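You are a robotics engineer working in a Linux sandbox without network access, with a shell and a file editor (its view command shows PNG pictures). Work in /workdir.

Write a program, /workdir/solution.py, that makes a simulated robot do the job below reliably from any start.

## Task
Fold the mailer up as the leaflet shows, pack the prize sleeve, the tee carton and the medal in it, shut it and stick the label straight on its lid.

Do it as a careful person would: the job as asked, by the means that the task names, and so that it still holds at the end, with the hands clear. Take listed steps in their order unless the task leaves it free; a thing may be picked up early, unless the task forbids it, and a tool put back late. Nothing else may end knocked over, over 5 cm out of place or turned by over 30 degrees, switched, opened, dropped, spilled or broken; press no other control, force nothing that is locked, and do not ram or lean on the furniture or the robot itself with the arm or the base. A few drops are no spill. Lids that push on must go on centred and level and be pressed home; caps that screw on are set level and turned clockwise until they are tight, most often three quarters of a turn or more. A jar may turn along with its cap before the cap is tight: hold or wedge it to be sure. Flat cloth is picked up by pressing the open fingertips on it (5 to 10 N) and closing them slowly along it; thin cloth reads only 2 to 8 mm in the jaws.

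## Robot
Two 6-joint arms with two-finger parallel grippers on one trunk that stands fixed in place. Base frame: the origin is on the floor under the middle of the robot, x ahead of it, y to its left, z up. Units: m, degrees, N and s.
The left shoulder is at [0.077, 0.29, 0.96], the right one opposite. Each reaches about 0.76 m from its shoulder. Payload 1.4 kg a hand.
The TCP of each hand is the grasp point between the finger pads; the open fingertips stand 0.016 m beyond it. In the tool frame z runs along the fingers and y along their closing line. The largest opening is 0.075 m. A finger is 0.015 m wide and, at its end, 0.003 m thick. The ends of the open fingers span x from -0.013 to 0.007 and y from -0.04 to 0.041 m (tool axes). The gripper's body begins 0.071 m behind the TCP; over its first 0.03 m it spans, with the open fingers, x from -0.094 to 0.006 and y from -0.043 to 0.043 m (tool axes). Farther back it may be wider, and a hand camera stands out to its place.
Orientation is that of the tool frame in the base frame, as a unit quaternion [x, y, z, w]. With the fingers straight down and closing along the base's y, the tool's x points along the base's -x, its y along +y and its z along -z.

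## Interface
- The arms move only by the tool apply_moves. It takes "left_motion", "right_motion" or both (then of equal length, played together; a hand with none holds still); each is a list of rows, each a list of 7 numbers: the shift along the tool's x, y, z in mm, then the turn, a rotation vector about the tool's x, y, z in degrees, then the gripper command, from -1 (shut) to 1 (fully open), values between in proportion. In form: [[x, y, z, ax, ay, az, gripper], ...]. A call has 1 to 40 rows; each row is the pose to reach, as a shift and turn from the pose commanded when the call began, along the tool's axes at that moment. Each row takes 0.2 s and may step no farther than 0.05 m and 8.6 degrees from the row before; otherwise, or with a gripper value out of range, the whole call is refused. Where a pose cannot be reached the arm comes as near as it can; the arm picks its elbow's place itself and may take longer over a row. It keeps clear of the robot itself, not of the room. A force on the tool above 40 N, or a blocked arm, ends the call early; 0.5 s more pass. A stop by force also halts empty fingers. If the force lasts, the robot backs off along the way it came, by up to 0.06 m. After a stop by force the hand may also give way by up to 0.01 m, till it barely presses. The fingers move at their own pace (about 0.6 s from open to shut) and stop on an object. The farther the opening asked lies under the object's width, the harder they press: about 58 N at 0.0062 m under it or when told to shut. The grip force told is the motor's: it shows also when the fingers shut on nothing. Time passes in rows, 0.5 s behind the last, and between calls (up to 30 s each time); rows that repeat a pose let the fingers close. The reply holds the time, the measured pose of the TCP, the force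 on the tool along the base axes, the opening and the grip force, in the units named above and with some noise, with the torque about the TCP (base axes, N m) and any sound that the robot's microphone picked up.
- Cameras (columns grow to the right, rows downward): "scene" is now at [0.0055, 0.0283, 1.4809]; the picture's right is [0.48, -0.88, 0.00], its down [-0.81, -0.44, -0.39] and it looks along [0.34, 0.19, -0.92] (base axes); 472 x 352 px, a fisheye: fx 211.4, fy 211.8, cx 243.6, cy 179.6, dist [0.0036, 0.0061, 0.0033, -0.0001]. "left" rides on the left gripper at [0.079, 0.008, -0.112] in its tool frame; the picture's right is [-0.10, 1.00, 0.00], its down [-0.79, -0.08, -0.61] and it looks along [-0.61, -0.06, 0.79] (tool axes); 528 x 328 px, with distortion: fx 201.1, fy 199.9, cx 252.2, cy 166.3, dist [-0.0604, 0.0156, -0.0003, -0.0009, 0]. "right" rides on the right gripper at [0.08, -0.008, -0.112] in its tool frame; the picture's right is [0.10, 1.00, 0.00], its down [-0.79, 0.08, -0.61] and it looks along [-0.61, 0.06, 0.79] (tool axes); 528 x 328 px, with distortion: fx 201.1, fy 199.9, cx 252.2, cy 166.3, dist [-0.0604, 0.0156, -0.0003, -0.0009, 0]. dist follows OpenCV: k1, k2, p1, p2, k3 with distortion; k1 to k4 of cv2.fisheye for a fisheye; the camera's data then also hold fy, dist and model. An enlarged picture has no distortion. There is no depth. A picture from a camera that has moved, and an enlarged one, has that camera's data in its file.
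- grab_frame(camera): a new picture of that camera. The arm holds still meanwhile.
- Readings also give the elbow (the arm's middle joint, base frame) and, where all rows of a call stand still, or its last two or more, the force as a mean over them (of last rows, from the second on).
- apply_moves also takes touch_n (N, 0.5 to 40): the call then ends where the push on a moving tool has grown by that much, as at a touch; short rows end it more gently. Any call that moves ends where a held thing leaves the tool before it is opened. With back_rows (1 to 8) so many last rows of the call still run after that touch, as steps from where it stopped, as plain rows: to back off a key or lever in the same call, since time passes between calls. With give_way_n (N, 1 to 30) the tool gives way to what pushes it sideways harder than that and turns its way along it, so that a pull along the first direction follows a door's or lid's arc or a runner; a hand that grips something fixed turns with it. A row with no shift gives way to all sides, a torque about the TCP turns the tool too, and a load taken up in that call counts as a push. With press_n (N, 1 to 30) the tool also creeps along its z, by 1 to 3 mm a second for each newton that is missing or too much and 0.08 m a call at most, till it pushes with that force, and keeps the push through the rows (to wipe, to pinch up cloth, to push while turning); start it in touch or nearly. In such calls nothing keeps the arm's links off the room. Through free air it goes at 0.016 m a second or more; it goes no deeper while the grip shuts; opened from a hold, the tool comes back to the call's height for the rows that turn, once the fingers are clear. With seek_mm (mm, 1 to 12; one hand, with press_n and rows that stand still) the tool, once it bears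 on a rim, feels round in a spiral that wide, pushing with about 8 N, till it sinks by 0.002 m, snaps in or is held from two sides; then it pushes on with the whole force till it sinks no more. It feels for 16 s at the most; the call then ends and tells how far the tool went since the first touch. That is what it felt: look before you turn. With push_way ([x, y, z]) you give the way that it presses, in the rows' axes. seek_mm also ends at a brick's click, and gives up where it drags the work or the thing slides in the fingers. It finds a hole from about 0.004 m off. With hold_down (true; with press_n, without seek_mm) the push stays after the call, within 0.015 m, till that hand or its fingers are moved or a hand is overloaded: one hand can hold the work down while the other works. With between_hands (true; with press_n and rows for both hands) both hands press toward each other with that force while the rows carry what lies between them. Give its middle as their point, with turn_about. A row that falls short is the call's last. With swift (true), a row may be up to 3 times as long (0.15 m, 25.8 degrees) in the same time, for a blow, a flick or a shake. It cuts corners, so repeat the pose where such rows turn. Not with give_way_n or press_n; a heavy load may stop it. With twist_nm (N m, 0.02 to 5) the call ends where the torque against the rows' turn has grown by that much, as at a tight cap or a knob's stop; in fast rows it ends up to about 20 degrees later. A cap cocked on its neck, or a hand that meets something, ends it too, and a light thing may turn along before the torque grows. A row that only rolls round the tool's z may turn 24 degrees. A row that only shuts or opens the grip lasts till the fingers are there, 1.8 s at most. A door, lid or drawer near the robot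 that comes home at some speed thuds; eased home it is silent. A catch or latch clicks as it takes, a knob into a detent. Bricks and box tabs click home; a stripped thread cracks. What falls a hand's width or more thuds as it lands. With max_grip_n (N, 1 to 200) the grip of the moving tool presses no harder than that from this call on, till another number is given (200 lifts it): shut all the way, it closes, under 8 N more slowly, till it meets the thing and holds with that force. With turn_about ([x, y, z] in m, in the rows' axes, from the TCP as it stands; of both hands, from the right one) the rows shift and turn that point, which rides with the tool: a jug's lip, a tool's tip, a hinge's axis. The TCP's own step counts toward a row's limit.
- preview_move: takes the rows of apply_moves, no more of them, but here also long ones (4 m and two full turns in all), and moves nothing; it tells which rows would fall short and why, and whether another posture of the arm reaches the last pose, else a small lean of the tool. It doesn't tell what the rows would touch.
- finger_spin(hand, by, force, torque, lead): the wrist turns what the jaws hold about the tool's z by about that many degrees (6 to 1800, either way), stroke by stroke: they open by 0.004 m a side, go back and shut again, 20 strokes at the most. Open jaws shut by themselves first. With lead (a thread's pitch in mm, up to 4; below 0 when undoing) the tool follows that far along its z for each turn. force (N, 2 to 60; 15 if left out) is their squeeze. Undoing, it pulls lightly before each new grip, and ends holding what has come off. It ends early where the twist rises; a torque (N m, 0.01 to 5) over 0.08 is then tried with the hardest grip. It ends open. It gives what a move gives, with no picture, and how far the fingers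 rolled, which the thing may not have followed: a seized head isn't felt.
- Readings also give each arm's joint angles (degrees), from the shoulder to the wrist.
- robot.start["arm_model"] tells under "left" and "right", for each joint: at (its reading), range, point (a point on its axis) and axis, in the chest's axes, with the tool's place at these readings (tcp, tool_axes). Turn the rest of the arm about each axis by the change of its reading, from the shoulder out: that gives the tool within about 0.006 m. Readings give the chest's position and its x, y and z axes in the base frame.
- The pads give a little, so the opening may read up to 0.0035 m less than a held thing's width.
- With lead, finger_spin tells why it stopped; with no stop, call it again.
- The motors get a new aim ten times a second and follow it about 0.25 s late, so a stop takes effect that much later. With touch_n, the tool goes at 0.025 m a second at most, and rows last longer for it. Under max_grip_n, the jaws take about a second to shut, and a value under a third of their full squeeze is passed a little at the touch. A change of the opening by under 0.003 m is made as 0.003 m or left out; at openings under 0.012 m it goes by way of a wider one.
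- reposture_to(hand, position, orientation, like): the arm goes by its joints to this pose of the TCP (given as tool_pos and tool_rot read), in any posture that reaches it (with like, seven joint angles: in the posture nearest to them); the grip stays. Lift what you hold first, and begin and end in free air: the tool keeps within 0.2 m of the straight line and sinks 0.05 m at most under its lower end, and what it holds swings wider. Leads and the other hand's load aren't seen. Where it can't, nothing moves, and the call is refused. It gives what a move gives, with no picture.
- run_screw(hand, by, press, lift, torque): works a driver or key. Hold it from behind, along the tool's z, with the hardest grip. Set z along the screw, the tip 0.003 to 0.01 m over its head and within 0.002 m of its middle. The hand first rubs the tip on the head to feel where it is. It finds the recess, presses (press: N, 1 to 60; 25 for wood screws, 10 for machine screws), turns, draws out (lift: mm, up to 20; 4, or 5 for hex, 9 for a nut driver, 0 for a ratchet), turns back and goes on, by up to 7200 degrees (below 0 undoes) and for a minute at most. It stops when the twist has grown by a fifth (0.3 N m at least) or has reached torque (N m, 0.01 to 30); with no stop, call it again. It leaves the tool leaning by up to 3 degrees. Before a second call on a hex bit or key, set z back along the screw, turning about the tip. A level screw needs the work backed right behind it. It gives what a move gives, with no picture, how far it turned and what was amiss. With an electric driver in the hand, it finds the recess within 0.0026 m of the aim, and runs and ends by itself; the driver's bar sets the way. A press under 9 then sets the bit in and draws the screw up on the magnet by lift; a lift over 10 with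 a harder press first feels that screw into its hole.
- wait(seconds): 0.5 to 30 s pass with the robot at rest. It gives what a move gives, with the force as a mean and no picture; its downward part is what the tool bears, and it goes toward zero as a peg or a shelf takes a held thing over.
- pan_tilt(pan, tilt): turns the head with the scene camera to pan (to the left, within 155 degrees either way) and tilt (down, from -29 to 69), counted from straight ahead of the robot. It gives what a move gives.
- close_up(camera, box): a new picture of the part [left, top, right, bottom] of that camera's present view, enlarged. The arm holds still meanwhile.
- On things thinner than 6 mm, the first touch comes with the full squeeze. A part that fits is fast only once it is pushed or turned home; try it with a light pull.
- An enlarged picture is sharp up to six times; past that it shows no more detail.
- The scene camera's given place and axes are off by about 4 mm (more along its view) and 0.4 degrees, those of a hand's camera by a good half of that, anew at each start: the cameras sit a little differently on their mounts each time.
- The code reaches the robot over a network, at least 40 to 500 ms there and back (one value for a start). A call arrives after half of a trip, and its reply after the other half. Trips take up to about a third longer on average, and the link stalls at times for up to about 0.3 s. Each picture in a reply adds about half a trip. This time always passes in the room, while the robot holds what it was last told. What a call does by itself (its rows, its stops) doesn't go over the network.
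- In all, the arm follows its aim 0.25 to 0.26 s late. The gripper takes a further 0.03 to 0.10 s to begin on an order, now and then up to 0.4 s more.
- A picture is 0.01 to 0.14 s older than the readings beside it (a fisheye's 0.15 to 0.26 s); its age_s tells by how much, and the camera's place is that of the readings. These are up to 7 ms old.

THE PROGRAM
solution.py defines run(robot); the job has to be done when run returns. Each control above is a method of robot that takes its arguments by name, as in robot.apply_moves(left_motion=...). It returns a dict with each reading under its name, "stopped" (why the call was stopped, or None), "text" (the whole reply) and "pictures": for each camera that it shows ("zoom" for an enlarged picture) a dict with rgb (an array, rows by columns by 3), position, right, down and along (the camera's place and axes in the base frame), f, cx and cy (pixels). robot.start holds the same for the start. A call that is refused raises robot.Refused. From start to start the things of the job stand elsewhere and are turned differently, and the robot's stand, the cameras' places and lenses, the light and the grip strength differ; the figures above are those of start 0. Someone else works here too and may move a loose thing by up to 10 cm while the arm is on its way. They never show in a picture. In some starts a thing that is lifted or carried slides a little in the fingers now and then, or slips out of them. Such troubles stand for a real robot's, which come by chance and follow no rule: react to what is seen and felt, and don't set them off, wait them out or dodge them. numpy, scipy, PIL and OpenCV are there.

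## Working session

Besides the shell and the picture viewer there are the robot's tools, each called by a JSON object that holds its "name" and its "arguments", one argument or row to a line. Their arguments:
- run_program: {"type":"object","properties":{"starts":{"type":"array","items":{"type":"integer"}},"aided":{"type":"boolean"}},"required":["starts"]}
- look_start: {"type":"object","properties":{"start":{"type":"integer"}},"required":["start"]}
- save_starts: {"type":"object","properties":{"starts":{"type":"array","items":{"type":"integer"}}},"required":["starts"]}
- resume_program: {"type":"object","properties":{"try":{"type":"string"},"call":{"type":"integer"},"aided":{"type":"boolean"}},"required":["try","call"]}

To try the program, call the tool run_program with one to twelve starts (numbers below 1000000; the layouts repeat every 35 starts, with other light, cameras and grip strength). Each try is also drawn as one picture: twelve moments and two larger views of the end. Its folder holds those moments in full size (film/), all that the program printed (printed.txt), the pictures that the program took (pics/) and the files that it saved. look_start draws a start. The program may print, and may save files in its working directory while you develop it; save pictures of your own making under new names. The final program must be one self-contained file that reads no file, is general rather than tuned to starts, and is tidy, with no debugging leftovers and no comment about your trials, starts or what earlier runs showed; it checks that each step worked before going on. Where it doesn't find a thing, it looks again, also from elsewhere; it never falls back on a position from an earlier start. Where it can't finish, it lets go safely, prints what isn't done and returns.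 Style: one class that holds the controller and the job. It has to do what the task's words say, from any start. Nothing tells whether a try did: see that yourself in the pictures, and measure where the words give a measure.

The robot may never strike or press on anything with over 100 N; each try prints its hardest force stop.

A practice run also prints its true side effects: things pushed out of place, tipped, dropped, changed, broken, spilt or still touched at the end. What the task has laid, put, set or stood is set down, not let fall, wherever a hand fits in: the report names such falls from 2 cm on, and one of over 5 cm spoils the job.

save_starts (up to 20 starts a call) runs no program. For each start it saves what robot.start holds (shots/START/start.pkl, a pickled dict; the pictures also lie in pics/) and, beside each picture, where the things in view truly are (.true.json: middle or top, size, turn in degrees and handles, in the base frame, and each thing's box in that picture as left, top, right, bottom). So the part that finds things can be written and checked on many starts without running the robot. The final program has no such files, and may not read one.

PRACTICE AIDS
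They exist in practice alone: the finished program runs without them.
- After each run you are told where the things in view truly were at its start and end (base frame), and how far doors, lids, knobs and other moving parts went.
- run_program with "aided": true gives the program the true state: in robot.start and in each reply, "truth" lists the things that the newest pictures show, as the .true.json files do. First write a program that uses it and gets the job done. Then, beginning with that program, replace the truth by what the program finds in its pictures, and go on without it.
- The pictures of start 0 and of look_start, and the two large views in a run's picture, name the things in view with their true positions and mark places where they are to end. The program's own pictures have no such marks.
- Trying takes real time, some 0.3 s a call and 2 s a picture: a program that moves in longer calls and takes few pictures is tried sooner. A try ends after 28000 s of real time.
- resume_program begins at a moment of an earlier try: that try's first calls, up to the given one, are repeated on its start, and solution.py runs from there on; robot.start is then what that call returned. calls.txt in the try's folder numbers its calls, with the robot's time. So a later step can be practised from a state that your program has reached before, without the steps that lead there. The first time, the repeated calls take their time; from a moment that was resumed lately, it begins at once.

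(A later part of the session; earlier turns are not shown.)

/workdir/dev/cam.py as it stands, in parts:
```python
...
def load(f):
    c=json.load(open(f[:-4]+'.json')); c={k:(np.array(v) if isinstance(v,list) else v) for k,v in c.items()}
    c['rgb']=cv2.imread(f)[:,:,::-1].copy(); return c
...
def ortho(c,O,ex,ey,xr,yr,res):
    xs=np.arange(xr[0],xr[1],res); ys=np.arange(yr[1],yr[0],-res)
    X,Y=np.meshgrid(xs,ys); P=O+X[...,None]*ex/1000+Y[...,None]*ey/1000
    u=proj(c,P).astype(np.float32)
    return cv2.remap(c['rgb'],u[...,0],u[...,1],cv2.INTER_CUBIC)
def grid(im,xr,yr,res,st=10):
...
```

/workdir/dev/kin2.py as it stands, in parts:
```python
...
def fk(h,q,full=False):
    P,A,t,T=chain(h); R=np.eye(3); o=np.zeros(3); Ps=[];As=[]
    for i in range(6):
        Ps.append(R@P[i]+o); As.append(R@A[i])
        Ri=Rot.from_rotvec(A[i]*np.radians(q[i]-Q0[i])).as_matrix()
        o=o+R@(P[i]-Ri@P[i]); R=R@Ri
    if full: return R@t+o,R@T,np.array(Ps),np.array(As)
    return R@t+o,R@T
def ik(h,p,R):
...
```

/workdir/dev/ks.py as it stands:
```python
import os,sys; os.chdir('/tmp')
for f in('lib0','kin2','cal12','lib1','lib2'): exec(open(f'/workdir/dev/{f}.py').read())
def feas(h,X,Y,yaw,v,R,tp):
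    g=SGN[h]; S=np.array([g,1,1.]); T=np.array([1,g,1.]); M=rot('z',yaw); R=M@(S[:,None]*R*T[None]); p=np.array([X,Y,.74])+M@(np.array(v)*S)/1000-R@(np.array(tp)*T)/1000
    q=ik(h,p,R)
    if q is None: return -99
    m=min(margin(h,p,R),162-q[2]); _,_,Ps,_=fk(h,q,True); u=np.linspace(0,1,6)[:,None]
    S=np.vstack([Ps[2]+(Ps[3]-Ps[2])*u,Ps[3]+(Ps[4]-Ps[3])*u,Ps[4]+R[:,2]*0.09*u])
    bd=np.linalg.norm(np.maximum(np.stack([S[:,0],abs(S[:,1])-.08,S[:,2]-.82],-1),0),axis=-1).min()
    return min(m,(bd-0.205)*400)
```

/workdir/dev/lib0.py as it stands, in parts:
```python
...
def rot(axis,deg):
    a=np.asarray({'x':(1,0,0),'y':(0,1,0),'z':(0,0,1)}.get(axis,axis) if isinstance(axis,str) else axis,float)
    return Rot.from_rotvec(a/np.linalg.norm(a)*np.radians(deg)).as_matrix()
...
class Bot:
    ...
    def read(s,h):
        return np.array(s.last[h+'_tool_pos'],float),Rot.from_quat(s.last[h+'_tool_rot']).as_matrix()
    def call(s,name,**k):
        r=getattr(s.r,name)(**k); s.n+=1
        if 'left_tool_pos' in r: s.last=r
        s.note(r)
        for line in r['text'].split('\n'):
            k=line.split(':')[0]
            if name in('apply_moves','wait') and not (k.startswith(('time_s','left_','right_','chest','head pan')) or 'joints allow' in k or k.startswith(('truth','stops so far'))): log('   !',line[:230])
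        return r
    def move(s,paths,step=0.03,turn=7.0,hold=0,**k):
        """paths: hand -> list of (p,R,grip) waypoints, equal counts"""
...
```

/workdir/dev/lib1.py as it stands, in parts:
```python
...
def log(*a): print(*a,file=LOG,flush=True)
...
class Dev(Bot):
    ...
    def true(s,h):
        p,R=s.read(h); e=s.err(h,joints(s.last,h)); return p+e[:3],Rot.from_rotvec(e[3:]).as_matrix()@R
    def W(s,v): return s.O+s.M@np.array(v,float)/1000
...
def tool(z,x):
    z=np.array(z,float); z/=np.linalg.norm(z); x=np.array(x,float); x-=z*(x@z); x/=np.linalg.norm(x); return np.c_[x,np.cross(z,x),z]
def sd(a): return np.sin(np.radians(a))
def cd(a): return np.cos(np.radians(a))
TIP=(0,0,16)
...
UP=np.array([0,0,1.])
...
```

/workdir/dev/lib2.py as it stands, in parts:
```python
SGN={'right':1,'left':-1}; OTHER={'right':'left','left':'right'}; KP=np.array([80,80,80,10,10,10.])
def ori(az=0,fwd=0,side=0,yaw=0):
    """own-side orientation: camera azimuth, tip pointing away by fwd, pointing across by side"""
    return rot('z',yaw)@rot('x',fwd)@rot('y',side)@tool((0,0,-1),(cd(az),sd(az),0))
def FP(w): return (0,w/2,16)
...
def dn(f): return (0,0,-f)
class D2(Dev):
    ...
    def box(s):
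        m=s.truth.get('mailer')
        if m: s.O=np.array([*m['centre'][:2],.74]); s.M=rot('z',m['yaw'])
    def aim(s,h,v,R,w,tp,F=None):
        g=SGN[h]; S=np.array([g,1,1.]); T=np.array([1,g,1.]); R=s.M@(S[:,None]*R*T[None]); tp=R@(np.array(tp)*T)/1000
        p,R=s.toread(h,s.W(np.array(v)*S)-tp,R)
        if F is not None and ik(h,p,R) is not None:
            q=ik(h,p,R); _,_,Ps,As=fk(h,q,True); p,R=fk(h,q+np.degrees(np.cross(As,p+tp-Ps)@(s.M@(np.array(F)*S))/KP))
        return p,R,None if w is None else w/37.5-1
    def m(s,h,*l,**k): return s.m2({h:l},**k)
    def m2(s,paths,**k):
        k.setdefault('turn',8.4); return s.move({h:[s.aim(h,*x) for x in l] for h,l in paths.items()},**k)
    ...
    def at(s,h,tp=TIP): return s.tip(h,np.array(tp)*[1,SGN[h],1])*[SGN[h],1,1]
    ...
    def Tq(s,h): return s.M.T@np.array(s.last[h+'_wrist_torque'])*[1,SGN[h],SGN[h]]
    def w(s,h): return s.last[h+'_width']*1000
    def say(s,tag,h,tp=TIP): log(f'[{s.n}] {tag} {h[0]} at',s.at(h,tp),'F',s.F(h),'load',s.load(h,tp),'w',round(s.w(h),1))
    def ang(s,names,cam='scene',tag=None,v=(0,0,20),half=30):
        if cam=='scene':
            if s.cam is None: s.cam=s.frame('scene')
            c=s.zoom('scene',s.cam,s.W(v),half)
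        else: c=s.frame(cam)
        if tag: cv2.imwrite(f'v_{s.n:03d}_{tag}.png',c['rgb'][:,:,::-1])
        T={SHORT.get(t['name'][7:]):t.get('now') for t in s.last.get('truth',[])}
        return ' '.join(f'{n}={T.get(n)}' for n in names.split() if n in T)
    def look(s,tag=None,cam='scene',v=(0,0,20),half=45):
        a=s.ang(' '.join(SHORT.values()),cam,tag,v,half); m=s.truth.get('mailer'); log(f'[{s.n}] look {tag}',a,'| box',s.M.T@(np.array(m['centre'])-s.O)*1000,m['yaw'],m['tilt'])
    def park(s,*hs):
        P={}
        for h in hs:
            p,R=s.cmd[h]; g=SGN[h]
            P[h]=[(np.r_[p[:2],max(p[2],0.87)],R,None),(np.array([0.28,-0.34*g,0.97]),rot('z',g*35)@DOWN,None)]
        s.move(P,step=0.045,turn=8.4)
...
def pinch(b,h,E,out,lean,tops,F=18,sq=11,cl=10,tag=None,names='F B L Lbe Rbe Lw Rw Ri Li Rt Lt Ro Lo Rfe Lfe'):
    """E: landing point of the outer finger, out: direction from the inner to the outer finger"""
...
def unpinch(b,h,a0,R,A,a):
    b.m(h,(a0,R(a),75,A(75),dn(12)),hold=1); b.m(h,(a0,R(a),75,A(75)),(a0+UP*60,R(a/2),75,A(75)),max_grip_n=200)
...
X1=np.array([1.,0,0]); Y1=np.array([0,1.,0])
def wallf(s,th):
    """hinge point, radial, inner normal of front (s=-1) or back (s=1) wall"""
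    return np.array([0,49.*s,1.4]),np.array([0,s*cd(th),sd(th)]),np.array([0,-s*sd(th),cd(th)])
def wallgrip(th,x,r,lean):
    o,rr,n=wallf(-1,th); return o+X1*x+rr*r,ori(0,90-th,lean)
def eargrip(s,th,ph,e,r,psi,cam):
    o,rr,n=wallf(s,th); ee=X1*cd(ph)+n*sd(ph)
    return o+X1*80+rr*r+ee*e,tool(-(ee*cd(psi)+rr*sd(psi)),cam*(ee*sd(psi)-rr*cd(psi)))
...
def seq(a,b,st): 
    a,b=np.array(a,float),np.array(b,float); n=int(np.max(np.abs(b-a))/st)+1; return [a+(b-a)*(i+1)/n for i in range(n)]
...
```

View /workdir/t.png

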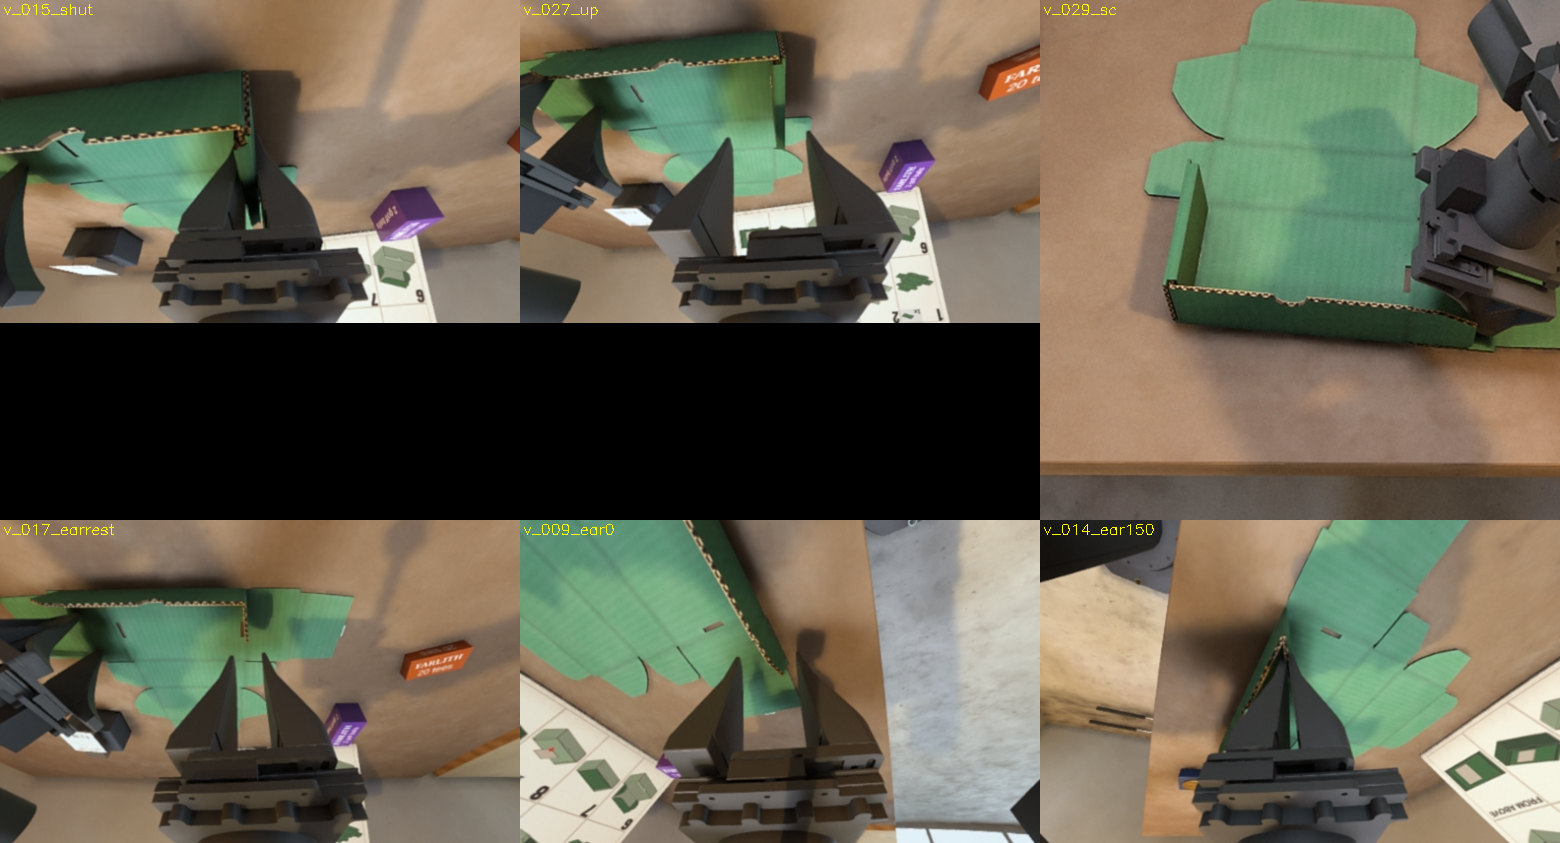

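```bash
cd /workdir; head -c 1200 dev/bodyfit.py; echo; python3 - <<'E'
import sys; sys.path.insert(0,'dev')
from cam import *
import glob
fs=sorted(glob.glob('runs/044_start12/pics/*left.png')); print(fs[-4:])
import pickle
st=pickle.load(open('shots/12/start.pkl','rb'))
print(st.keys()); print({k:v for k,v in st['pictures']['left'].items() if k!='rgb'})
for s in (3,12,20):
  T=json.load(open(glob.glob(f'shots/{s}/pics/*scene.true.json')[0]))['things']
  for t in T:
    if not t['name'].startswith('mailer ') or 'inside' in t['name']: print(s,{k:v for k,v in t.items() if k!='box'})
E
```

```text
import os,sys,glob; os.chdir('/tmp')
for f in('lib0','kin2'): exec(open(f'/workdir/dev/{f}.py').read())
P=pickle.load(open('/workdir/runs/029_start12/prev.pkl','rb')); S=[];Y=[]
for p,R,t in P:
    if 'row 1' in t or ('body' not in t and 'every' not in t): continue
    q=ik('right',p,R); _,_,Ps,As=fk('right',q,True); u=np.linspace(0,1,8)[:,None]
    S.append(np.vstack([Ps[2]+(Ps[3]-Ps[2])*u,Ps[3]+(Ps[4]-Ps[3])*u,Ps[4]+R[:,2]*0.09*u])); Y.append('body' in t)
S=np.array(S);Y=np.array(Y); res=[]
for a in np.arange(0,.2,.01):
 for b in np.arange(0,.25,.01):
  for zt in np.arange(.8,1.15,.02):
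    d=np.linalg.norm(np.maximum(np.stack([S[...,0]-a,abs(S[...,1])-b,S[...,2]-zt],-1),0),axis=-1).min(1)
    o=np.argsort(d); e=np.cumsum(~Y[o])+Y.sum()-np.cumsum(Y[o]); k=e.argmin(); res.append((e[k],a,b,zt,d[o][k]))
res.sort(); print(len(Y),Y.sum()); [print(np.round(r,3).tolist()) for r in res[:8]]

['runs/044_start12/pics/293_left.png', 'runs/044_start12/pics/295_left.png', 'runs/044_start12/pics/297_left.png', 'runs/044_start12/pics/299_left.png']
dict_keys(['stopped', 'text', 'time_s', 'left_tool_pos', 'left_tool_rot', 'left_ft_force', 'left_wrist_torque', 'left_width', 'left_finger_force', 'left_joint angles', 'left_elbow', 'right_tool_pos', 'right_tool_rot', 'right_ft_force', 'right_wrist_torque', 'right_width', 'right_finger_force', 'right_joint angles', 'right_elbow', 'chest position', 'chest axes', 'head pan, tilt', 'pictures', 'arm_model'])
{'position': array([0.1586, 0.4964, 1.1182]), 'right': array([0.0945, 0.9954, 0.0133]), 'down': array([ 0.7866, -0.0828,  0.6119]), 'along': array([ 0.6102, -0.0473, -0.7909]), 'f': 201.1, 'cx': 252.2, 'cy': 166.3, 'fy': 199.9, 'dist': array([-0.0604,  0.0156, -0.0003, -0.0009,  0.    ]), 'model': 'radial', 'age_s': 0.02}
3 {'name': 'mailer', 'centre': [0.353, -0.045, 0.741], 'size': [0.166, 0.098, 0.003], 'yaw': -68.0, 'tilt': 0, 'foot_top_z': [0.74, 0.743]}
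3 {'name': 'prize sleeve', 'centre': [0.523, 0.247, 0.761], 'size': [0.088, 0.043, 0.043], 'yaw': -86.0, 'tilt': 0, 'foot_top_z': [0.74, 0.783]}
3 {'name': 'mailer inside', 'top': [0.357, -0.043, 0.743], 'size': [0.122, 0.071], 'yaw': -68.0}
3 {'name': 'tee carton', 'centre': [0.343, 0.263, 0.749], 'size': [0.076, 0.04, 0.018], 'yaw': 36.0, 'tilt': 0, 'foot_top_z': [0.74, 0.758]}
3 {'name': 'medal', 'centre': [0.25, -0.315, 0.749], 'size': [0.05, 0.05, 0.018], 'yaw': -64.0, 'tilt': 0, 'foot_top_z': [0.74, 0.758]}
3 {'name': 'label', 'centre': [0.401, -0.306, 0.804], 'size': [0.056, 0.072, 0.0], 'yaw': -83.0, 'tilt': 0, 'foot_top_z': [0.804, 0.805]}
3 {'name': 'label block', 'centre': [0.429, -0.303, 0.772], 'size': [0.084, 0.08, 0.064], 'yaw': -83.0, 'tilt': 0, 'foot_top_z': [0.74, 0.804]}
12 {'name': 'mailer', 'centre': [0.384, 0.056, 0.741], 'size': [0.166, 0.098, 0.003], 'yaw': -91.0, 'tilt': 0, 'foot_top_z': [0.74, 0.743]}
12 {'name': 'prize sleeve', 'centre': [0.609, 0.286, 0.761], 'size': [0.088, 0.043, 0.043], 'yaw': -170.0, 'tilt': 0, 'foot_top_z': [0.74, 0.783]}
12 {'name': 'mailer inside', 'top': [0.388, 0.056, 0.743], 'size': [0.122, 0.071], 'yaw': -91.0}
12 {'name': 'tee carton', 'centre': [0.455, 0.383, 0.749], 'size': [0.076, 0.04, 0.018], 'yaw': 111.0, 'tilt': 0, 'foot_top_z': [0.74, 0.758]}
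12 {'name': 'medal', 'centre': [0.355, -0.209, 0.749], 'size': [0.05, 0.05, 0.018], 'yaw': -172.0, 'tilt': 0, 'foot_top_z': [0.74, 0.758]}
12 {'name': 'label', 'centre': [0.602, -0.17, 0.804], 'size': [0.056, 0.072, 0.0], 'yaw': -97.0, 'tilt': 0, 'foot_top_z': [0.804, 0.805]}
20 {'name': 'mailer', 'centre': [0.311, -0.004, 0.741], 'size': [0.166, 0.098, 0.003], 'yaw': -60.0, 'tilt': 0, 'foot_top_z': [0.74, 0.743]}
20 {'name': 'prize sleeve', 'centre': [0.481, 0.324, 0.761], 'size': [0.088, 0.043, 0.043], 'yaw': 125.0, 'tilt': 0, 'foot_top_z': [0.74, 0.783]}
20 {'name': 'mailer inside', 'top': [0.314, -0.002, 0.743], 'size': [0.122, 0.071], 'yaw': -60.0}
20 {'name': 'tee carton', 'centre': [0.581, 0.18, 0.749], 'size': [0.076, 0.04, 0.018], 'yaw': -106.0, 'tilt': 0, 'foot_top_z': [0.74, 0.758]}
20 {'name': 'medal', 'centre': [0.25, -0.21, 0.749], 'size': [0.05, 0.05, 0.018], 'yaw': 25.0, 'tilt': 0, 'foot_top_z': [0.74, 0.758]}
20 {'name': 'label', 'centre': [0.379, -0.257, 0.804], 'size': [0.056, 0.072, 0.0], 'yaw': -89.0, 'tilt': 0, 'foot_top_z': [0.804, 0.805]}
20 {'name': 'label block', 'centre': [0.407, -0.257, 0.772], 'size': [0.084, 0.08, 0.064], 'yaw': -89.0, 'tilt': 0, 'foot_top_z': [0.74, 0.804]}
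```

```bash
cd /workdir; python3 - <<'E'
import sys; sys.path.insert(0,'dev')
from cam import *
c=load('runs/044_start12/pics/297_left.png'); c2=load('runs/044_start12/pics/285_left.png') if 0 else None
import glob
fs=sorted(glob.glob('runs/044_start12/pics/*left.png')); print(fs[-9:])
ims=[]
for f in (fs[-1],fs[-7]):
    c=load(f)
    c.update(position=np.array([.079,.008,-.112]),right=np.array([-.10,1,0.])/1.005,down=np.array([-.79,-.08,-.61]),along=np.array([-.61,-.06,.79]))
    c['rgb']=np.clip((c['rgb']/255.)**0.6*255,0,255).astype(np.uint8)
    im=ortho(c,np.array([.007,0,0]),np.array([0,1.,0]),np.array([0,0,1.]),(-80,80),(-100,30),0.25); ims.append(grid(im,(-80,80),(-100,30),0.25))
cv2.imwrite('t.png',np.hstack(ims)[:,:,::-1])
E
```

```text
['runs/044_start12/pics/282_left.png', 'runs/044_start12/pics/284_left.png', 'runs/044_start12/pics/286_left.png', 'runs/044_start12/pics/288_left.png', 'runs/044_start12/pics/291_left.png', 'runs/044_start12/pics/293_left.png', 'runs/044_start12/pics/295_left.png', 'runs/044_start12/pics/297_left.png', 'runs/044_start12/pics/299_left.png']
```

View /workdir/t.png

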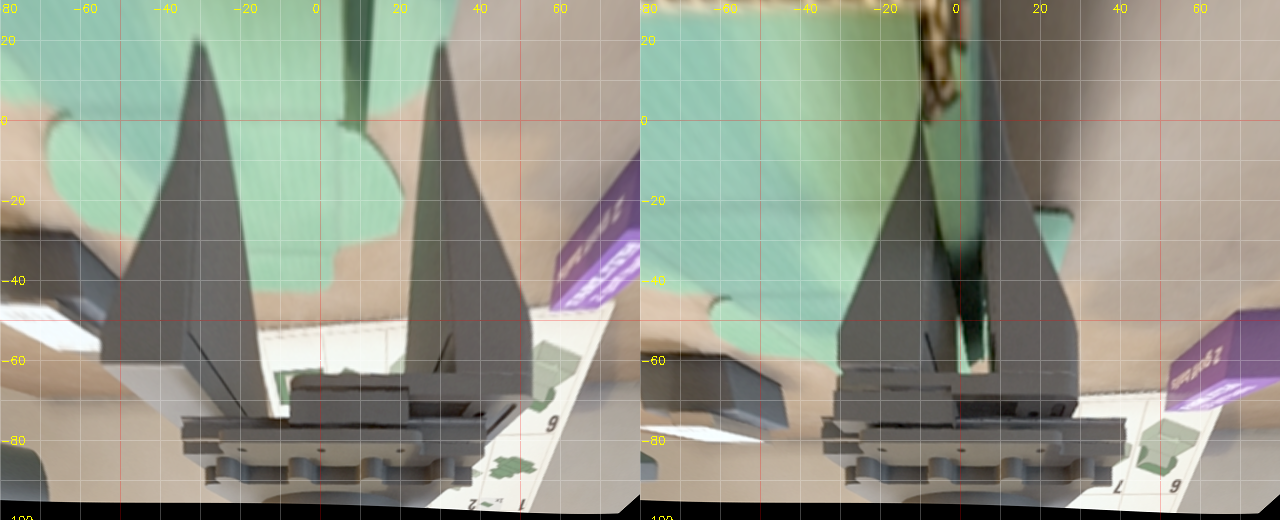

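```bash
cd /workdir; cat > dev/model.py <<'E'
exec(open('/workdir/dev/ks.py').read())
EAR=[(80,52),(88,54.5),(124,55.5),(124,88),(99.5,102.5),(80,104)]
PAN={ # parent, hinge axis, hinge place, polygon (right half)
 'O':(None,None,0,[(-83.3,-49),(83.3,-49),(83.3,49),(-83.3,49)]),
 'F':('O','y',-49,[(-80,-49),(80,-49),(80,-106),(-80,-106)]),
 'B':('O','y',49,[(-80,49),(80,49),(80,106.3),(-80,106.3)]),
 'L':('B','y',106.3,[(-72,106.3),(72,106.3),(72,200.6),(-72,200.6)]),
 'T':('L','y',200.6,[(-66.5,200.6),(66.5,200.6),(66.5,228),(59.5,245),(43,251.5),(-43,251.5),(-59.5,245),(-66.5,228)])}
for n,s in(('R',1),('L',-1)):
    mm=lambda P:[(x*s,y) for x,y in P]
    PAN[n+'fe']=('F','x',80*s,mm([(x,-y) for x,y in EAR])); PAN[n+'be']=('B','x',80*s,mm(EAR))
    PAN[n+'w']=('L','x',72*s,mm([(72,108),(90,115),(103,126),(119,148),(119,177),(72,194)]))
    PAN[n+'o']=('O','x',83.3*s,mm([(83.3,-50.3),(140.3,-50.3),(140.3,50.3),(83.3,50.3)]))
    PAN[n+'t']=(n+'o','x',140.3*s,mm([(140.3,-46.3),(147.2,-46.3),(147.2,46.3),(140.3,46.3)]))
    PAN[n+'i']=(n+'t','x',147.2*s,mm([(147.2,-46.3),(201,-43.3),(201,43.3),(147.2,46.3)]))
def frames(A):
    T={}
    for n,(p,ax,c,_) in PAN.items():
        if p is None: T[n]=(np.eye(3),np.array([0,0,1.35])); continue
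        a=A.get(n,0)*np.sign(c); R=rot('x',a) if ax=='y' else rot('y',-a); o=np.array([0,c,0.]) if ax=='y' else np.array([c,0,0.])
        T[n]=(T[p][0]@R,T[p][1]+T[p][0]@(o-R@o))
    return T
def fill(P,st=3):
    P=np.array(P,np.float32); G=np.stack(np.meshgrid(np.arange(P[:,0].min(),P[:,0].max(),st),np.arange(P[:,1].min(),P[:,1].max(),st)),-1).reshape(-1,2)
    G=G[[cv2.pointPolygonTest(P,(float(a),float(b)),False)>=0 for a,b in G]]
    E=np.vstack([np.linspace(a,b,int(np.linalg.norm(b-a)/st)+2) for a,b in zip(P,np.roll(P,1,0))]); G=np.vstack([G,E]); return np.c_[G,np.zeros(len(G))]
PTS={n:fill(v[3]) for n,v in PAN.items()}
def boxd(P,lo,hi):
    d=np.maximum(np.array(lo)-P,P-np.array(hi)); return np.linalg.norm(np.maximum(d,0),axis=1)+np.minimum(d.max(1),0)
def handd(P,w):
    """distance of tool-frame points (own-side) to the parts of the hand"""
    x,y,z=P.T; L=16-z; ay=abs(y)-w/2; th=np.interp(L,[0,26,60],[3,8,25])
    d=np.stack([-L,L-87,x-7,(-13-.7*L-x)*.82,-ay,(ay-th)*.93],1); f=np.linalg.norm(np.maximum(d,0),axis=1)+np.minimum(d.max(1),0)
    body=np.minimum(boxd(P,(-94,-43,-101),(6,43,-71)),np.maximum(np.hypot(x+44,y)-36,np.maximum(z+101,-260-z)))
    cam=np.minimum(boxd(P,(65,-24,-135),(102,10,-100)),boxd(P,(0,-12,-135),(70,12,-118)))
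    return dict(f=f,body=body,cam=cam)
def handpts(w):
    P=[(x,s*(w/2+t),16-L) for s in(1,-1) for L,T in((0,3),(26,8),(60,25),(87,25)) for t in(0,T) for x in(7,-13-.7*L)]
    P+=[(x,y,z) for x in(-94,6) for y in(-43,43) for z in(-71,-101)]+[(x,y,z) for x in(65,102) for y in(-24,10) for z in(-135,-100)]
    P+=[(-44+36*cd(a),36*sd(a),z) for a in range(0,360,45) for z in(-101,-200)]
    return np.array(P,float)
def clear(A,v,R,w,tp,skip=()):
    p=np.array(v,float)-R@np.array(tp,float); T=frames(A); out=[((handpts(w)@R.T+p)[:,2].min(),'table')]
    for n in PAN:
        P=(PTS[n]@T[n][0].T+T[n][1]-p)@R
        for k,d in handd(P,w).items():
            if not(k=='f' and n in skip): out.append((d.min()-1.35,k+'-'+n))
    out.sort(); return out
def best(h,poses,Xs=(.34,.38,.42,.46),Ys=(0.03,),yaws=(-135,-120,-105,-90,-75,-60,-45)):
    for Y in Ys:
      for X in Xs: print(f'  {h} X{X} Y{Y}',' '.join(f'{y}:{min(feas(h,X,Y,y,v,R,tp) for v,R,w,tp in poses):4.0f}' for y in yaws))
def show(tag,A,pose,skip=()): print(tag,' '.join(f'{n}:{d:.0f}' for d,n in clear(A,*pose,skip=skip)[:3]))
E
cat > /tmp/a.py <<'E'
exec(open('/workdir/dev/model.py').read())
for cam in(1,-1):
 for ph,psi in((55,20),(70,10),(70,25),(45,30)):
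  print('raise cam',cam,'ph',ph,'psi',psi); P=[]
  for th in(0,40,80):
    pose=(*eargrip(1,th,ph,28,26,psi,cam),2,TIP); P.append(pose)
    if th!=40: show(f'  th{th}',dict(F=82,Rfe=87,Lfe=87,B=th,Rbe=ph),pose,('Rbe',))
  best('right',P,Xs=(.36,.42),yaws=(-105,-90,-75))
E
python3 /tmp/a.py
```

```text
raise cam 1 ph 55 psi 20
  th0 table:18 f-Ro:27 f-B:28
  th80 table:-6 f-Ro:22 f-Rfe:23
  right X0.36 Y0.03 -105:   5 -90:  10 -75: -99
  right X0.42 Y0.03 -105:  16 -90: -99 -75: -99
raise cam 1 ph 70 psi 10
  th0 table:24 f-B:28 f-Ro:30
  th80 table:-27 f-Rfe:3 body-F:6
  right X0.36 Y0.03 -105:  -2 -90:   2 -75: -99
  right X0.42 Y0.03 -105:  15 -90: -99 -75: -99
raise cam 1 ph 70 psi 25
  th0 table:21 f-B:27 f-Rw:30
  th80 f-Rfe:5 table:12 body-F:19
  right X0.36 Y0.03 -105:  16 -90: -99 -75: -99
  right X0.42 Y0.03 -105: -99 -90: -99 -75: -99
raise cam 1 ph 45 psi 30
  th0 table:11 f-Rw:22 f-Ro:25
  th80 table:16 f-Ro:22 f-Rw:22
  right X0.36 Y0.03 -105:   9 -90: -99 -75: -99
  right X0.42 Y0.03 -105: -99 -90: -99 -75: -99
raise cam -1 ph 55 psi 20
  th0 table:20 f-B:24 f-Ro:30
  th80 table:-15 body-Ri:-4 f-Ri:2
  right X0.36 Y0.03 -105: -42 -90: -57 -75: -56
  right X0.42 Y0.03 -105: -47 -90: -60 -75: -99
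raise cam -1 ph 70 psi 10
  th0 table:25 f-B:26 f-Ro:34
  th80 table:-31 f-Ro:-8 f-Rt:-3
  right X0.36 Y0.03 -105: -32 -90: -48 -75: -58
  right X0.42 Y0.03 -105: -40 -90: -52 -75: -61
raise cam -1 ph 70 psi 25
  th0 table:24 f-B:24 f-Ro:36
  th80 table:1 f-Rfe:3 f-F:8
  right X0.36 Y0.03 -105: -31 -90: -47 -75: -61
  right X0.42 Y0.03 -105: -35 -90: -50 -75: -99
raise cam -1 ph 45 psi 30
  th0 table:16 f-B:23 f-Ro:27
  th80 body-Ri:3 table:3 f-Ro:17
  right X0.36 Y0.03 -105: -55 -90: -58 -75: -99
  right X0.42 Y0.03 -105: -57 -90: -99 -75: -99
```

```bash
cd /workdir; cat > /tmp/a.py <<'E'
exec(open('/workdir/dev/model.py').read())
def wing(th,ph,e,r,psi,cam,L=0):
    o,rr,n=wallf(1,th); o=o+rr*57.3; _,rr,n=wallf(1,th+L); ee=X1*cd(ph)+n*sd(ph)
    return o+X1*72+rr*r+ee*e,tool(-(ee*cd(psi)+rr*sd(psi)),cam*(ee*sd(psi)-rr*cd(psi)))
for cam in(1,):
 for psi in(10,20,30):
  print('wing cam',cam,'psi',psi); P=[]
  for th,ph in((0,45),(40,35),(90,10),(140,0)):
    pose=(*wing(th,ph,27,52,psi,cam),2,TIP); P.append(pose)
    if th!=40: show(f'  th{th}',dict(F=82,Rfe=87,Lfe=87,B=th,Rw=ph),pose,('Rw',))
  best('right',P,Xs=(.34,.38,.42,.46),Ys=(-.06,0.03),yaws=(-150,-135,-120,-105,-90))
print('front direct')
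for lean in(0,20,35):
  P=[(*wallgrip(th,40,30,lean),2,TIP) for th in (35,60,90,120,142)]; print(lean); show(' ',dict(F=35),P[0],('F',)); show(' ',dict(F=142),P[-1],('F',))
  best('right',P,Xs=(.38,.42,.46),Ys=(-.06,0.03),yaws=(-150,-135,-120,-105,-90))
E
python3 /tmp/a.py
```

```text
wing cam 1 psi 10
  th0 table:16 f-L:27 f-T:46
  th90 f-L:27 table:30 cam-Ri:38
  th140 table:12 f-Rfe:19 f-F:26
  right X0.34 Y-0.06 -150: -77 -135: -83 -120:-158 -105: -68 -90: -37
  right X0.38 Y-0.06 -150: -41 -135: -73 -120: -81 -105: -43 -90: -99
  right X0.42 Y-0.06 -150: -35 -135: -60 -120: -58 -105: -26 -90: -99
  right X0.46 Y-0.06 -150: -30 -135: -46 -120: -40 -105: -99 -90: -99
  right X0.34 Y0.03 -150: -53 -135: -44 -120: -59 -105: -60 -90: -29
  right X0.38 Y0.03 -150: -40 -135: -32 -120: -49 -105: -43 -90: -99
  right X0.42 Y0.03 -150: -29 -135: -28 -120: -38 -105: -29 -90: -99
  right X0.46 Y0.03 -150: -18 -135: -23 -120: -28 -105: -99 -90: -99
wing cam 1 psi 20
  th0 table:15 f-L:26 f-T:40
  th90 f-L:26 f-T:42 f-Rbe:48
  th140 f-Rfe:20 f-F:25 f-L:26
  right X0.34 Y-0.06 -150: -48 -135: -43 -120: -89 -105: -77 -90: -99
  right X0.38 Y-0.06 -150: -35 -135: -43 -120: -71 -105: -99 -90: -99
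  right X0.42 Y-0.06 -150: -21 -135: -36 -120: -47 -105: -99 -90: -99
  right X0.46 Y-0.06 -150: -10 -135: -26 -120: -99 -105: -99 -90: -99
  right X0.34 Y0.03 -150: -48 -135: -43 -120: -34 -105: -47 -90: -99
  right X0.38 Y0.03 -150: -35 -135: -29 -120: -28 -105: -31 -90: -99
  right X0.42 Y0.03 -150: -21 -135: -18 -120: -21 -105: -99 -90: -99
  right X0.46 Y0.03 -150: -11 -135:  -7 -120: -13 -105: -99 -90: -99
wing cam 1 psi 30
  th0 table:10 f-L:24 f-T:34
  th90 f-L:24 f-T:36 f-Rbe:49
  th140 f-Rfe:20 f-F:24 f-L:24
  right X0.34 Y-0.06 -150: -41 -135: -34 -120: -62 -105: -99 -90: -99
  right X0.38 Y-0.06 -150: -29 -135: -22 -120: -43 -105: -99 -90: -99
  right X0.42 Y-0.06 -150: -15 -135:  -9 -120: -99 -105: -99 -90: -99
  right X0.46 Y-0.06 -150:  -3 -135:  -1 -120: -99 -105: -99 -90: -99
  right X0.34 Y0.03 -150: -41 -135: -38 -120: -29 -105: -99 -90: -99
  right X0.38 Y0.03 -150: -29 -135: -26 -120: -15 -105: -99 -90: -99
  right X0.42 Y0.03 -150: -15 -135: -13 -120:  -3 -105: -99 -90: -99
  right X0.46 Y0.03 -150:  -1 -135:  -3 -120: -99 -105: -99 -90: -99
front direct
0
  table:15 f-O:29 f-Rfe:32
  f-O:13 table:17 f-Rfe:32
  right X0.38 Y-0.06 -150: -15 -135:  10 -120:  -4 -105: -99 -90: -99
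  right X0.42 Y-0.06 -150: -99 -135:   4 -120: -99 -105: -99 -90: -99
  right X0.46 Y-0.06 -150: -99 -135: -99 -120: -99 -105: -99 -90: -99
  right X0.38 Y0.03 -150: -99 -135: -99 -120: -99 -105: -99 -90: -99
  right X0.42 Y0.03 -150: -99 -135: -99 -120: -99 -105: -99 -90: -99
  right X0.46 Y0.03 -150: -99 -135: -99 -120: -99 -105: -99 -90: -99
20
  table:14 f-Rfe:21 f-O:26
  f-O:12 table:15 f-Rfe:21
  right X0.38 Y-0.06 -150:   6 -135:  -9 -120: -18 -105: -21 -90: -19
  right X0.42 Y-0.06 -150:  22 -135:   7 -120:  -2 -105: -13 -90: -99
  right X0.46 Y-0.06 -150:  31 -135:  22 -120:   1 -105: -99 -90: -99
  right X0.38 Y0.03 -150: -99 -135:  -4 -120: -18 -105: -21 -90: -99
  right X0.42 Y0.03 -150: -99 -135:  11 -120:  -2 -105: -99 -90: -99
  right X0.46 Y0.03 -150: -99 -135:  26 -120: -99 -105: -99 -90: -99
35
  f-Rfe:10 table:13 f-O:25
  f-Rfe:10 f-O:11 table:14
  right X0.38 Y-0.06 -150:  -9 -135: -20 -120: -25 -105: -22 -90: -21
  right X0.42 Y-0.06 -150:   6 -135:  -4 -120: -11 -105:  -8 -90: -99
  right X0.46 Y-0.06 -150:  22 -135:  10 -120:   0 -105:  -8 -90: -99
  right X0.38 Y0.03 -150:  -2 -135: -19 -120: -25 -105: -23 -90: -17
  right X0.42 Y0.03 -150:  13 -135:  -4 -120:  -9 -105: -11 -90: -99
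  right X0.46 Y0.03 -150:  26 -135:  11 -120:   4 -105: -99 -90: -99
```

```bash
cd /workdir; cat > /tmp/a.py <<'E'
exec(open('/workdir/dev/model.py').read())
Y=(-150,-135,-120,-105,-90,-75,-60)
for psi in(38,):
  for th,ph in((0,45),(0,75),(60,60),(100,15),(140,0)):
    pose=(*eargrip(1,th,ph,30,30,psi,1),2,TIP)
    show(f'psi{psi} th{th} ph{ph}',dict(F=82,Rfe=87,Lfe=87,B=th,Rbe=ph),pose,('Rbe',))
    best('right',[pose],Xs=(.34,.38,.42),Ys=(0.0,.08),yaws=Y)
E
python3 /tmp/a.py
```

```text
psi38 th0 ph45 table:-0 f-Rw:15 f-B:25
  right X0.34 Y0.0 -150:  12 -135:  32 -120:  34 -105:   9 -90: -99 -75: -99 -60: -99
  right X0.38 Y0.0 -150:  22 -135:  32 -120:  32 -105: -99 -90: -99 -75: -99 -60: -99
  right X0.42 Y0.0 -150:  32 -135:  32 -120:  21 -105: -99 -90: -99 -75: -99 -60: -99
  right X0.34 Y0.08 -150:  12 -135:  34 -120:  32 -105:  17 -90: -99 -75: -99 -60: -99
  right X0.38 Y0.08 -150:  21 -135:  34 -120:  32 -105: -99 -90: -99 -75: -99 -60: -99
  right X0.42 Y0.08 -150:  31 -135:  33 -120:  32 -105: -99 -90: -99 -75: -99 -60: -99
psi38 th0 ph75 table:22 f-B:25 f-Rw:25
  right X0.34 Y0.0 -150:  33 -135:  45 -120:  23 -105:  -2 -90: -99 -75: -99 -60: -99
  right X0.38 Y0.0 -150:  44 -135:  38 -120:  13 -105: -99 -90: -99 -75: -99 -60: -99
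  right X0.42 Y0.0 -150:  48 -135:  29 -120:  -7 -105: -99 -90: -99 -75: -99 -60: -99
  right X0.34 Y0.08 -150:  35 -135:  48 -120:  27 -105: -99 -90: -99 -75: -99 -60: -99
  right X0.38 Y0.08 -150:  40 -135:  45 -120:  14 -105: -99 -90: -99 -75: -99 -60: -99
  right X0.42 Y0.08 -150:  42 -135:  35 -120: -99 -105: -99 -90: -99 -75: -99 -60: -99
psi38 th60 ph60 f-Rw:22 f-B:25 f-L:30
  right X0.34 Y0.0 -150:  20 -135:  18 -120:  20 -105:  28 -90:  38 -75:  51 -60:  60
  right X0.38 Y0.0 -150:  26 -135:  25 -120:  29 -105:  37 -90:  48 -75:  62 -60:  53
  right X0.42 Y0.0 -150:  32 -135:  33 -120:  38 -105:  47 -90:  60 -75:  60 -60:  44
  right X0.34 Y0.08 -150:  22 -135:  33 -120:  34 -105:  39 -90:  49 -75:  62 -60:  58
  right X0.38 Y0.08 -150:  30 -135:  39 -120:  41 -105:  48 -90:  59 -75:  65 -60:  50
  right X0.42 Y0.08 -150:  36 -135:  46 -120:  50 -105:  58 -90:  70 -75:  55 -60:  29
psi38 th100 ph15 f-Rw:1 table:12 body-Rw:19
  right X0.34 Y0.0 -150: -16 -135:  -6 -120:  -7 -105:   1 -90:  14 -75:  33 -60:  28
  right X0.38 Y0.0 -150:  -2 -135:  -1 -120:   1 -105:  10 -90:  24 -75:  37 -60:  26
  right X0.42 Y0.0 -150:  11 -135:   6 -120:   9 -105:  19 -90:  35 -75:  37 -60:  24
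  right X0.34 Y0.08 -150: -16 -135:  -5 -120:   7 -105:  10 -90:  21 -75:  37 -60:  36
  right X0.38 Y0.08 -150:  -2 -135:   8 -120:  13 -105:  18 -90:  30 -75:  43 -60:  36
  right X0.42 Y0.08 -150:  12 -135:  20 -120:  20 -105:  27 -90:  40 -75:  42 -60:  35
psi38 th140 ph0 f-Rw:-0 table:7 f-Ro:11
  right X0.34 Y0.0 -150: -39 -135: -32 -120: -22 -105: -27 -90:  -5 -75:  12 -60:  -1
  right X0.38 Y0.0 -150: -24 -135: -17 -120: -15 -105: -13 -90:   7 -75:  22 -60:  -3
  right X0.42 Y0.0 -150: -10 -135:  -5 -120:  -7 -105:  -2 -90:  16 -75:  22 -60:  -6
  right X0.34 Y0.08 -150: -39 -135: -33 -120: -21 -105:  -6 -90:   0 -75:  18 -60:  21
  right X0.38 Y0.08 -150: -24 -135: -18 -120: -10 -105:   1 -90:  10 -75:  27 -60:  18
  right X0.42 Y0.08 -150:  -9 -135:  -7 -120:   1 -105:   8 -90:  18 -75:  35 -60:  15
```

```bash
cd /workdir; cat > /tmp/a.py <<'E'
exec(open('/workdir/dev/model.py').read())
Y=(-150,-135,-120,-105,-90,-75,-60)
print('front wall via ear')
for cam,psi in((1,50),(-1,60),(-1,75)):
  for th,ph in((0,60),(60,45),(140,0),(85,70),(85,145)):
    pose=(*eargrip(-1,th,ph,28,32,psi,cam),2,TIP)
    show(f'cam{cam} psi{psi} th{th} ph{ph}',dict(F=th,Rfe=ph),pose,('Rfe',))
    best('right',[pose],Xs=(.40,),Ys=(0.0,),yaws=Y)
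print('back ear swing')
for cam,psi in((1,38),):
  for th,ph in((85,0),(85,50),(85,90),(85,120),(85,145)):
    pose=(*eargrip(1,th,ph,30,32,psi,cam),2,TIP)
    show(f'cam{cam} psi{psi} th{th} ph{ph}',dict(F=82,Rfe=87,Lfe=87,B=th,Rbe=ph),pose,('Rbe',))
    best('right',[pose],Xs=(.40,),Ys=(0.0,),yaws=Y)
E
python3 /tmp/a.py
```

```text
front wall via ear
cam1 psi50 th0 ph60 table:-10 f-F:18 f-Ro:36
  right X0.4 Y0.0 -150: -13 -135: -30 -120: -35 -105: -32 -90: -17 -75: -25 -60: -47
cam1 psi50 th60 ph45 f-F:18 f-Ro:33 table:36
  right X0.4 Y0.0 -150:  21 -135:  23 -120:  22 -105:  23 -90:   7 -75: -16 -60: -37
cam1 psi50 th140 ph0 f-Ro:13 table:16 f-F:18
  right X0.4 Y0.0 -150:   9 -135:  22 -120:  28 -105:  29 -90:  -4 -75: -99 -60: -99
cam1 psi50 th85 ph70 f-F:18 f-Ro:29 f-O:29
  right X0.4 Y0.0 -150:  37 -135:  39 -120:  15 -105:  -5 -90: -23 -75: -37 -60: -49
cam1 psi50 th85 ph145 f-F:4 f-O:28 table:30
  right X0.4 Y0.0 -150: -20 -135: -34 -120: -46 -105: -57 -90: -55 -75: -42 -60: -28
cam-1 psi60 th0 ph60 table:-13 f-F:21 f-Ro:37
  right X0.4 Y0.0 -150: -60 -135: -40 -120: -24 -105: -18 -90:  -7 -75:  -8 -60:   4
cam-1 psi60 th60 ph45 f-F:21 table:36 f-Ro:36
  right X0.4 Y0.0 -150: -36 -135: -12 -120:  13 -105:  25 -90:  36 -75:  52 -60:  46
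cam-1 psi60 th140 ph0 table:7 f-Ro:12 body-Ri:15
  right X0.4 Y0.0 -150: -28 -135: -57 -120: -18 -105:   7 -90:   0 -75: -99 -60: -99
cam-1 psi60 th85 ph70 f-F:21 table:30 f-Ro:34
  right X0.4 Y0.0 -150:   5 -135:  27 -120:  46 -105:  32 -90:  17 -75:  -0 -60: -99
cam-1 psi60 th85 ph145 f-F:8 table:28 f-O:33
  right X0.4 Y0.0 -150:  -3 -135: -99 -120: -99 -105: -99 -90: -99 -75:  -5 -60:   5
cam-1 psi75 th0 ph60 table:-46 f-F:20 f-Ro:35
  right X0.4 Y0.0 -150: -46 -135: -55 -120: -45 -105: -30 -90: -28 -75: -44 -60: -31
cam-1 psi75 th60 ph45 f-F:20 f-Ro:34 table:37
  right X0.4 Y0.0 -150: -45 -135: -22 -120:   2 -105:  23 -90:  28 -75:  38 -60:  51
cam-1 psi75 th140 ph0 f-Ro:14 table:17 f-F:20
  right X0.4 Y0.0 -150: -49 -135: -37 -120: -10 -105:   7 -90: -11 -75: -99 -60: -99
cam-1 psi75 th85 ph70 f-F:20 table:33 f-Ro:35
  right X0.4 Y0.0 -150:  -0 -135:  20 -120:  40 -105:  43 -90:  34 -75:  26 -60:  16
cam-1 psi75 th85 ph145 f-F:7 table:32 f-O:33
  right X0.4 Y0.0 -150:  19 -135:  18 -120:  17 -105:  18 -90:  21 -75:  24 -60:  28
back ear swing
cam1 psi38 th85 ph0 f-Rw:-0 body-Rw:19 table:22
  right X0.4 Y0.0 -150:  -0 -135:   6 -120:  20 -105:  39 -90:  36 -75:  23 -60: -99
cam1 psi38 th85 ph50 f-Rw:18 f-B:25 f-Ro:27
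  right X0.4 Y0.0 -150:  18 -135:  18 -120:  14 -105:  17 -90:  25 -75:  37 -60:  50
cam1 psi38 th85 ph90 f-Rfe:7 f-B:25 f-L:26
  right X0.4 Y0.0 -150:  -7 -135:  16 -120:  42 -105:  37 -90:  32 -75:  33 -60:  37
cam1 psi38 th85 ph120 body-T:12 body-L:15 f-B:18
  right X0.4 Y0.0 -150: -30 -135: -16 -120:   1 -105:  24 -90:  41 -75:  47 -60:  47
cam1 psi38 th85 ph145 cam-F:-16 cam-Lfe:-10 body-T:-8
  right X0.4 Y0.0 -150: -99 -135: -99 -120: -23 -105:  -7 -90:  11 -75:  33 -60:  41
```

```bash
cd /workdir; cat >> dev/lib2.py <<'E'
def goto(b,h,v,R,w,tp,**k):
    """joint-space move"""
    p,Rt,g=b.aim(h,v,R,w,tp); q0,q1=ik(h,*b.cmd[h]),ik(h,p,Rt); n=int(np.abs(q1-q0).max()/12)+1
    b.move({h:[(*fk(h,q0+(q1-q0)*(i+1)/n),g) for i in range(n)]},step=0.048,turn=8.4,**k)
def slide(b,X,Y,yaw,f=5):
    y0=np.degrees(np.arctan2(b.M[1,0],b.M[0,0])); d=(yaw-y0+180)%360-180; C0=b.W((0,15,0)); C1=np.array([X,Y,.74])+rot('z',yaw)@[0,.015,0]; O,M=b.O,b.M
    b.O=np.array([0,0,.74]); b.M=rot('z',-90); loc=lambda p:b.M.T@(p-b.O)*1000
    def pt(h,u): return loc(C0+(C1-C0)*u+rot('z',d*(u-.5))@[0,-.1*SGN[h],0])*[SGN[h],1,1]
    R=lambda h,u:rot('z',d*(u-.5)*SGN[h])@ori(-50,10,15); H=('left','right')
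    b.m2({h:[(pt(h,0)+UP*90,R(h,0),0,TIP),(pt(h,0)+UP*10,R(h,0),0,TIP)] for h in H},step=0.04)
    b.m2({h:[(pt(h,0),R(h,0),0,TIP),(pt(h,0),R(h,0),0,TIP,dn(f))] for h in H},step=0.006,hold=1)
    off={h:b.at(h)-pt(h,0) for h in H}; U=np.linspace(0,1,9)
    unit=lambda v:v/(np.linalg.norm(v)+3)
    b.m2({h:[(pt(h,u)+off[h]*[1,1,0],R(h,u),0,TIP,unit(pt(h,u+.1)-pt(h,u))*.7*f+dn(f)) for u in U] for h in H},step=0.012,hold=2)
    for h in H: b.say('slid',h); log('   want',pt(h,1)+off[h])
    b.m2({h:[(b.at(h)*[1,1,0],R(h,1),0,TIP,dn(f)),(b.at(h)*[1,1,0],R(h,1),0,TIP),(b.at(h)+UP*90,R(h,1),0,TIP)] for h in H},step=0.03)
    b.O,b.M=O,M
E
cat > dev/e32.py <<'E'
def run(robot):
    b=D2(robot); h='left'; b.dz={'left':0,'right':-3}
    b.call('pan_tilt',pan=0,tilt=60); b.park(h,'right')
    for i in range(2):
        slide(b,0.41,0.06,-48); b.look('slide',h); b.box(); log(b.O)
    b.park('right')
    goto(b,h,(40,-80,80),ori(0,0,15),75,TIP)
    for tops in((3,10,18,23),(4,12,18,24),(4,14,22,28)):
        a0,Rp,A=pinch(b,h,(45,-111),(0,-1),15,tops,F=20,sq=15,cl=8)
        unpinch(b,h,a0,Rp,A,tops[-1]); b.look(None,h); b.box()
    ln=10; R=lambda th:ori(0,90-th,ln); B=FP(40); x=40
    arc=lambda a,r:(x,-49-r*cd(a),1.4+r*sd(a))
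    b.m(h,((x,-125,60),R(45),40,B),((x,-118,12),R(32),40,B)); b.m(h,((x,-112,3),R(32),40,B),((x,-84,3),R(32),40,B),step=0.007,hold=1); b.say('under',h,B); log(b.ang('F',h,'under'))
    b.m(h,(arc(32,33),R(32),0,TIP),step=0.008,hold=2); b.say('grip',h); b.look('grip',h)
    if not 0.1<b.w(h)<5: return
    def rotate(a0,a1,r,f=5):
        b.m(h,*[(arc(a,r),R(a),0,TIP,dn(f)) for a in seq(a0,a1,6)],hold=2)
        b.say(f'rot{a1}',h); log('   Tq',b.Tq(h)*100,b.ang('F B',h,f'r{a1}'))
    rotate(32,45,33,3); rotate(45,65,33,4); rotate(65,100,33,6); rotate(100,148,33,7); rotate(148,120,33,5); rotate(120,85,33,2)
    b.m(h,(arc(85,33),R(85),30,TIP),(arc(85,90),R(85),30,TIP)); b.look('rest',h); b.look('end')
E
dev/mk e32; python3 dev/dry.py 12 .41 .06 -48; grep -E 'NO IK|LIMIT' /tmp/log.txt | head -5
```

```text
call 51 left body 0.206
call 52 left body 0.207
calls 71 time 94
```

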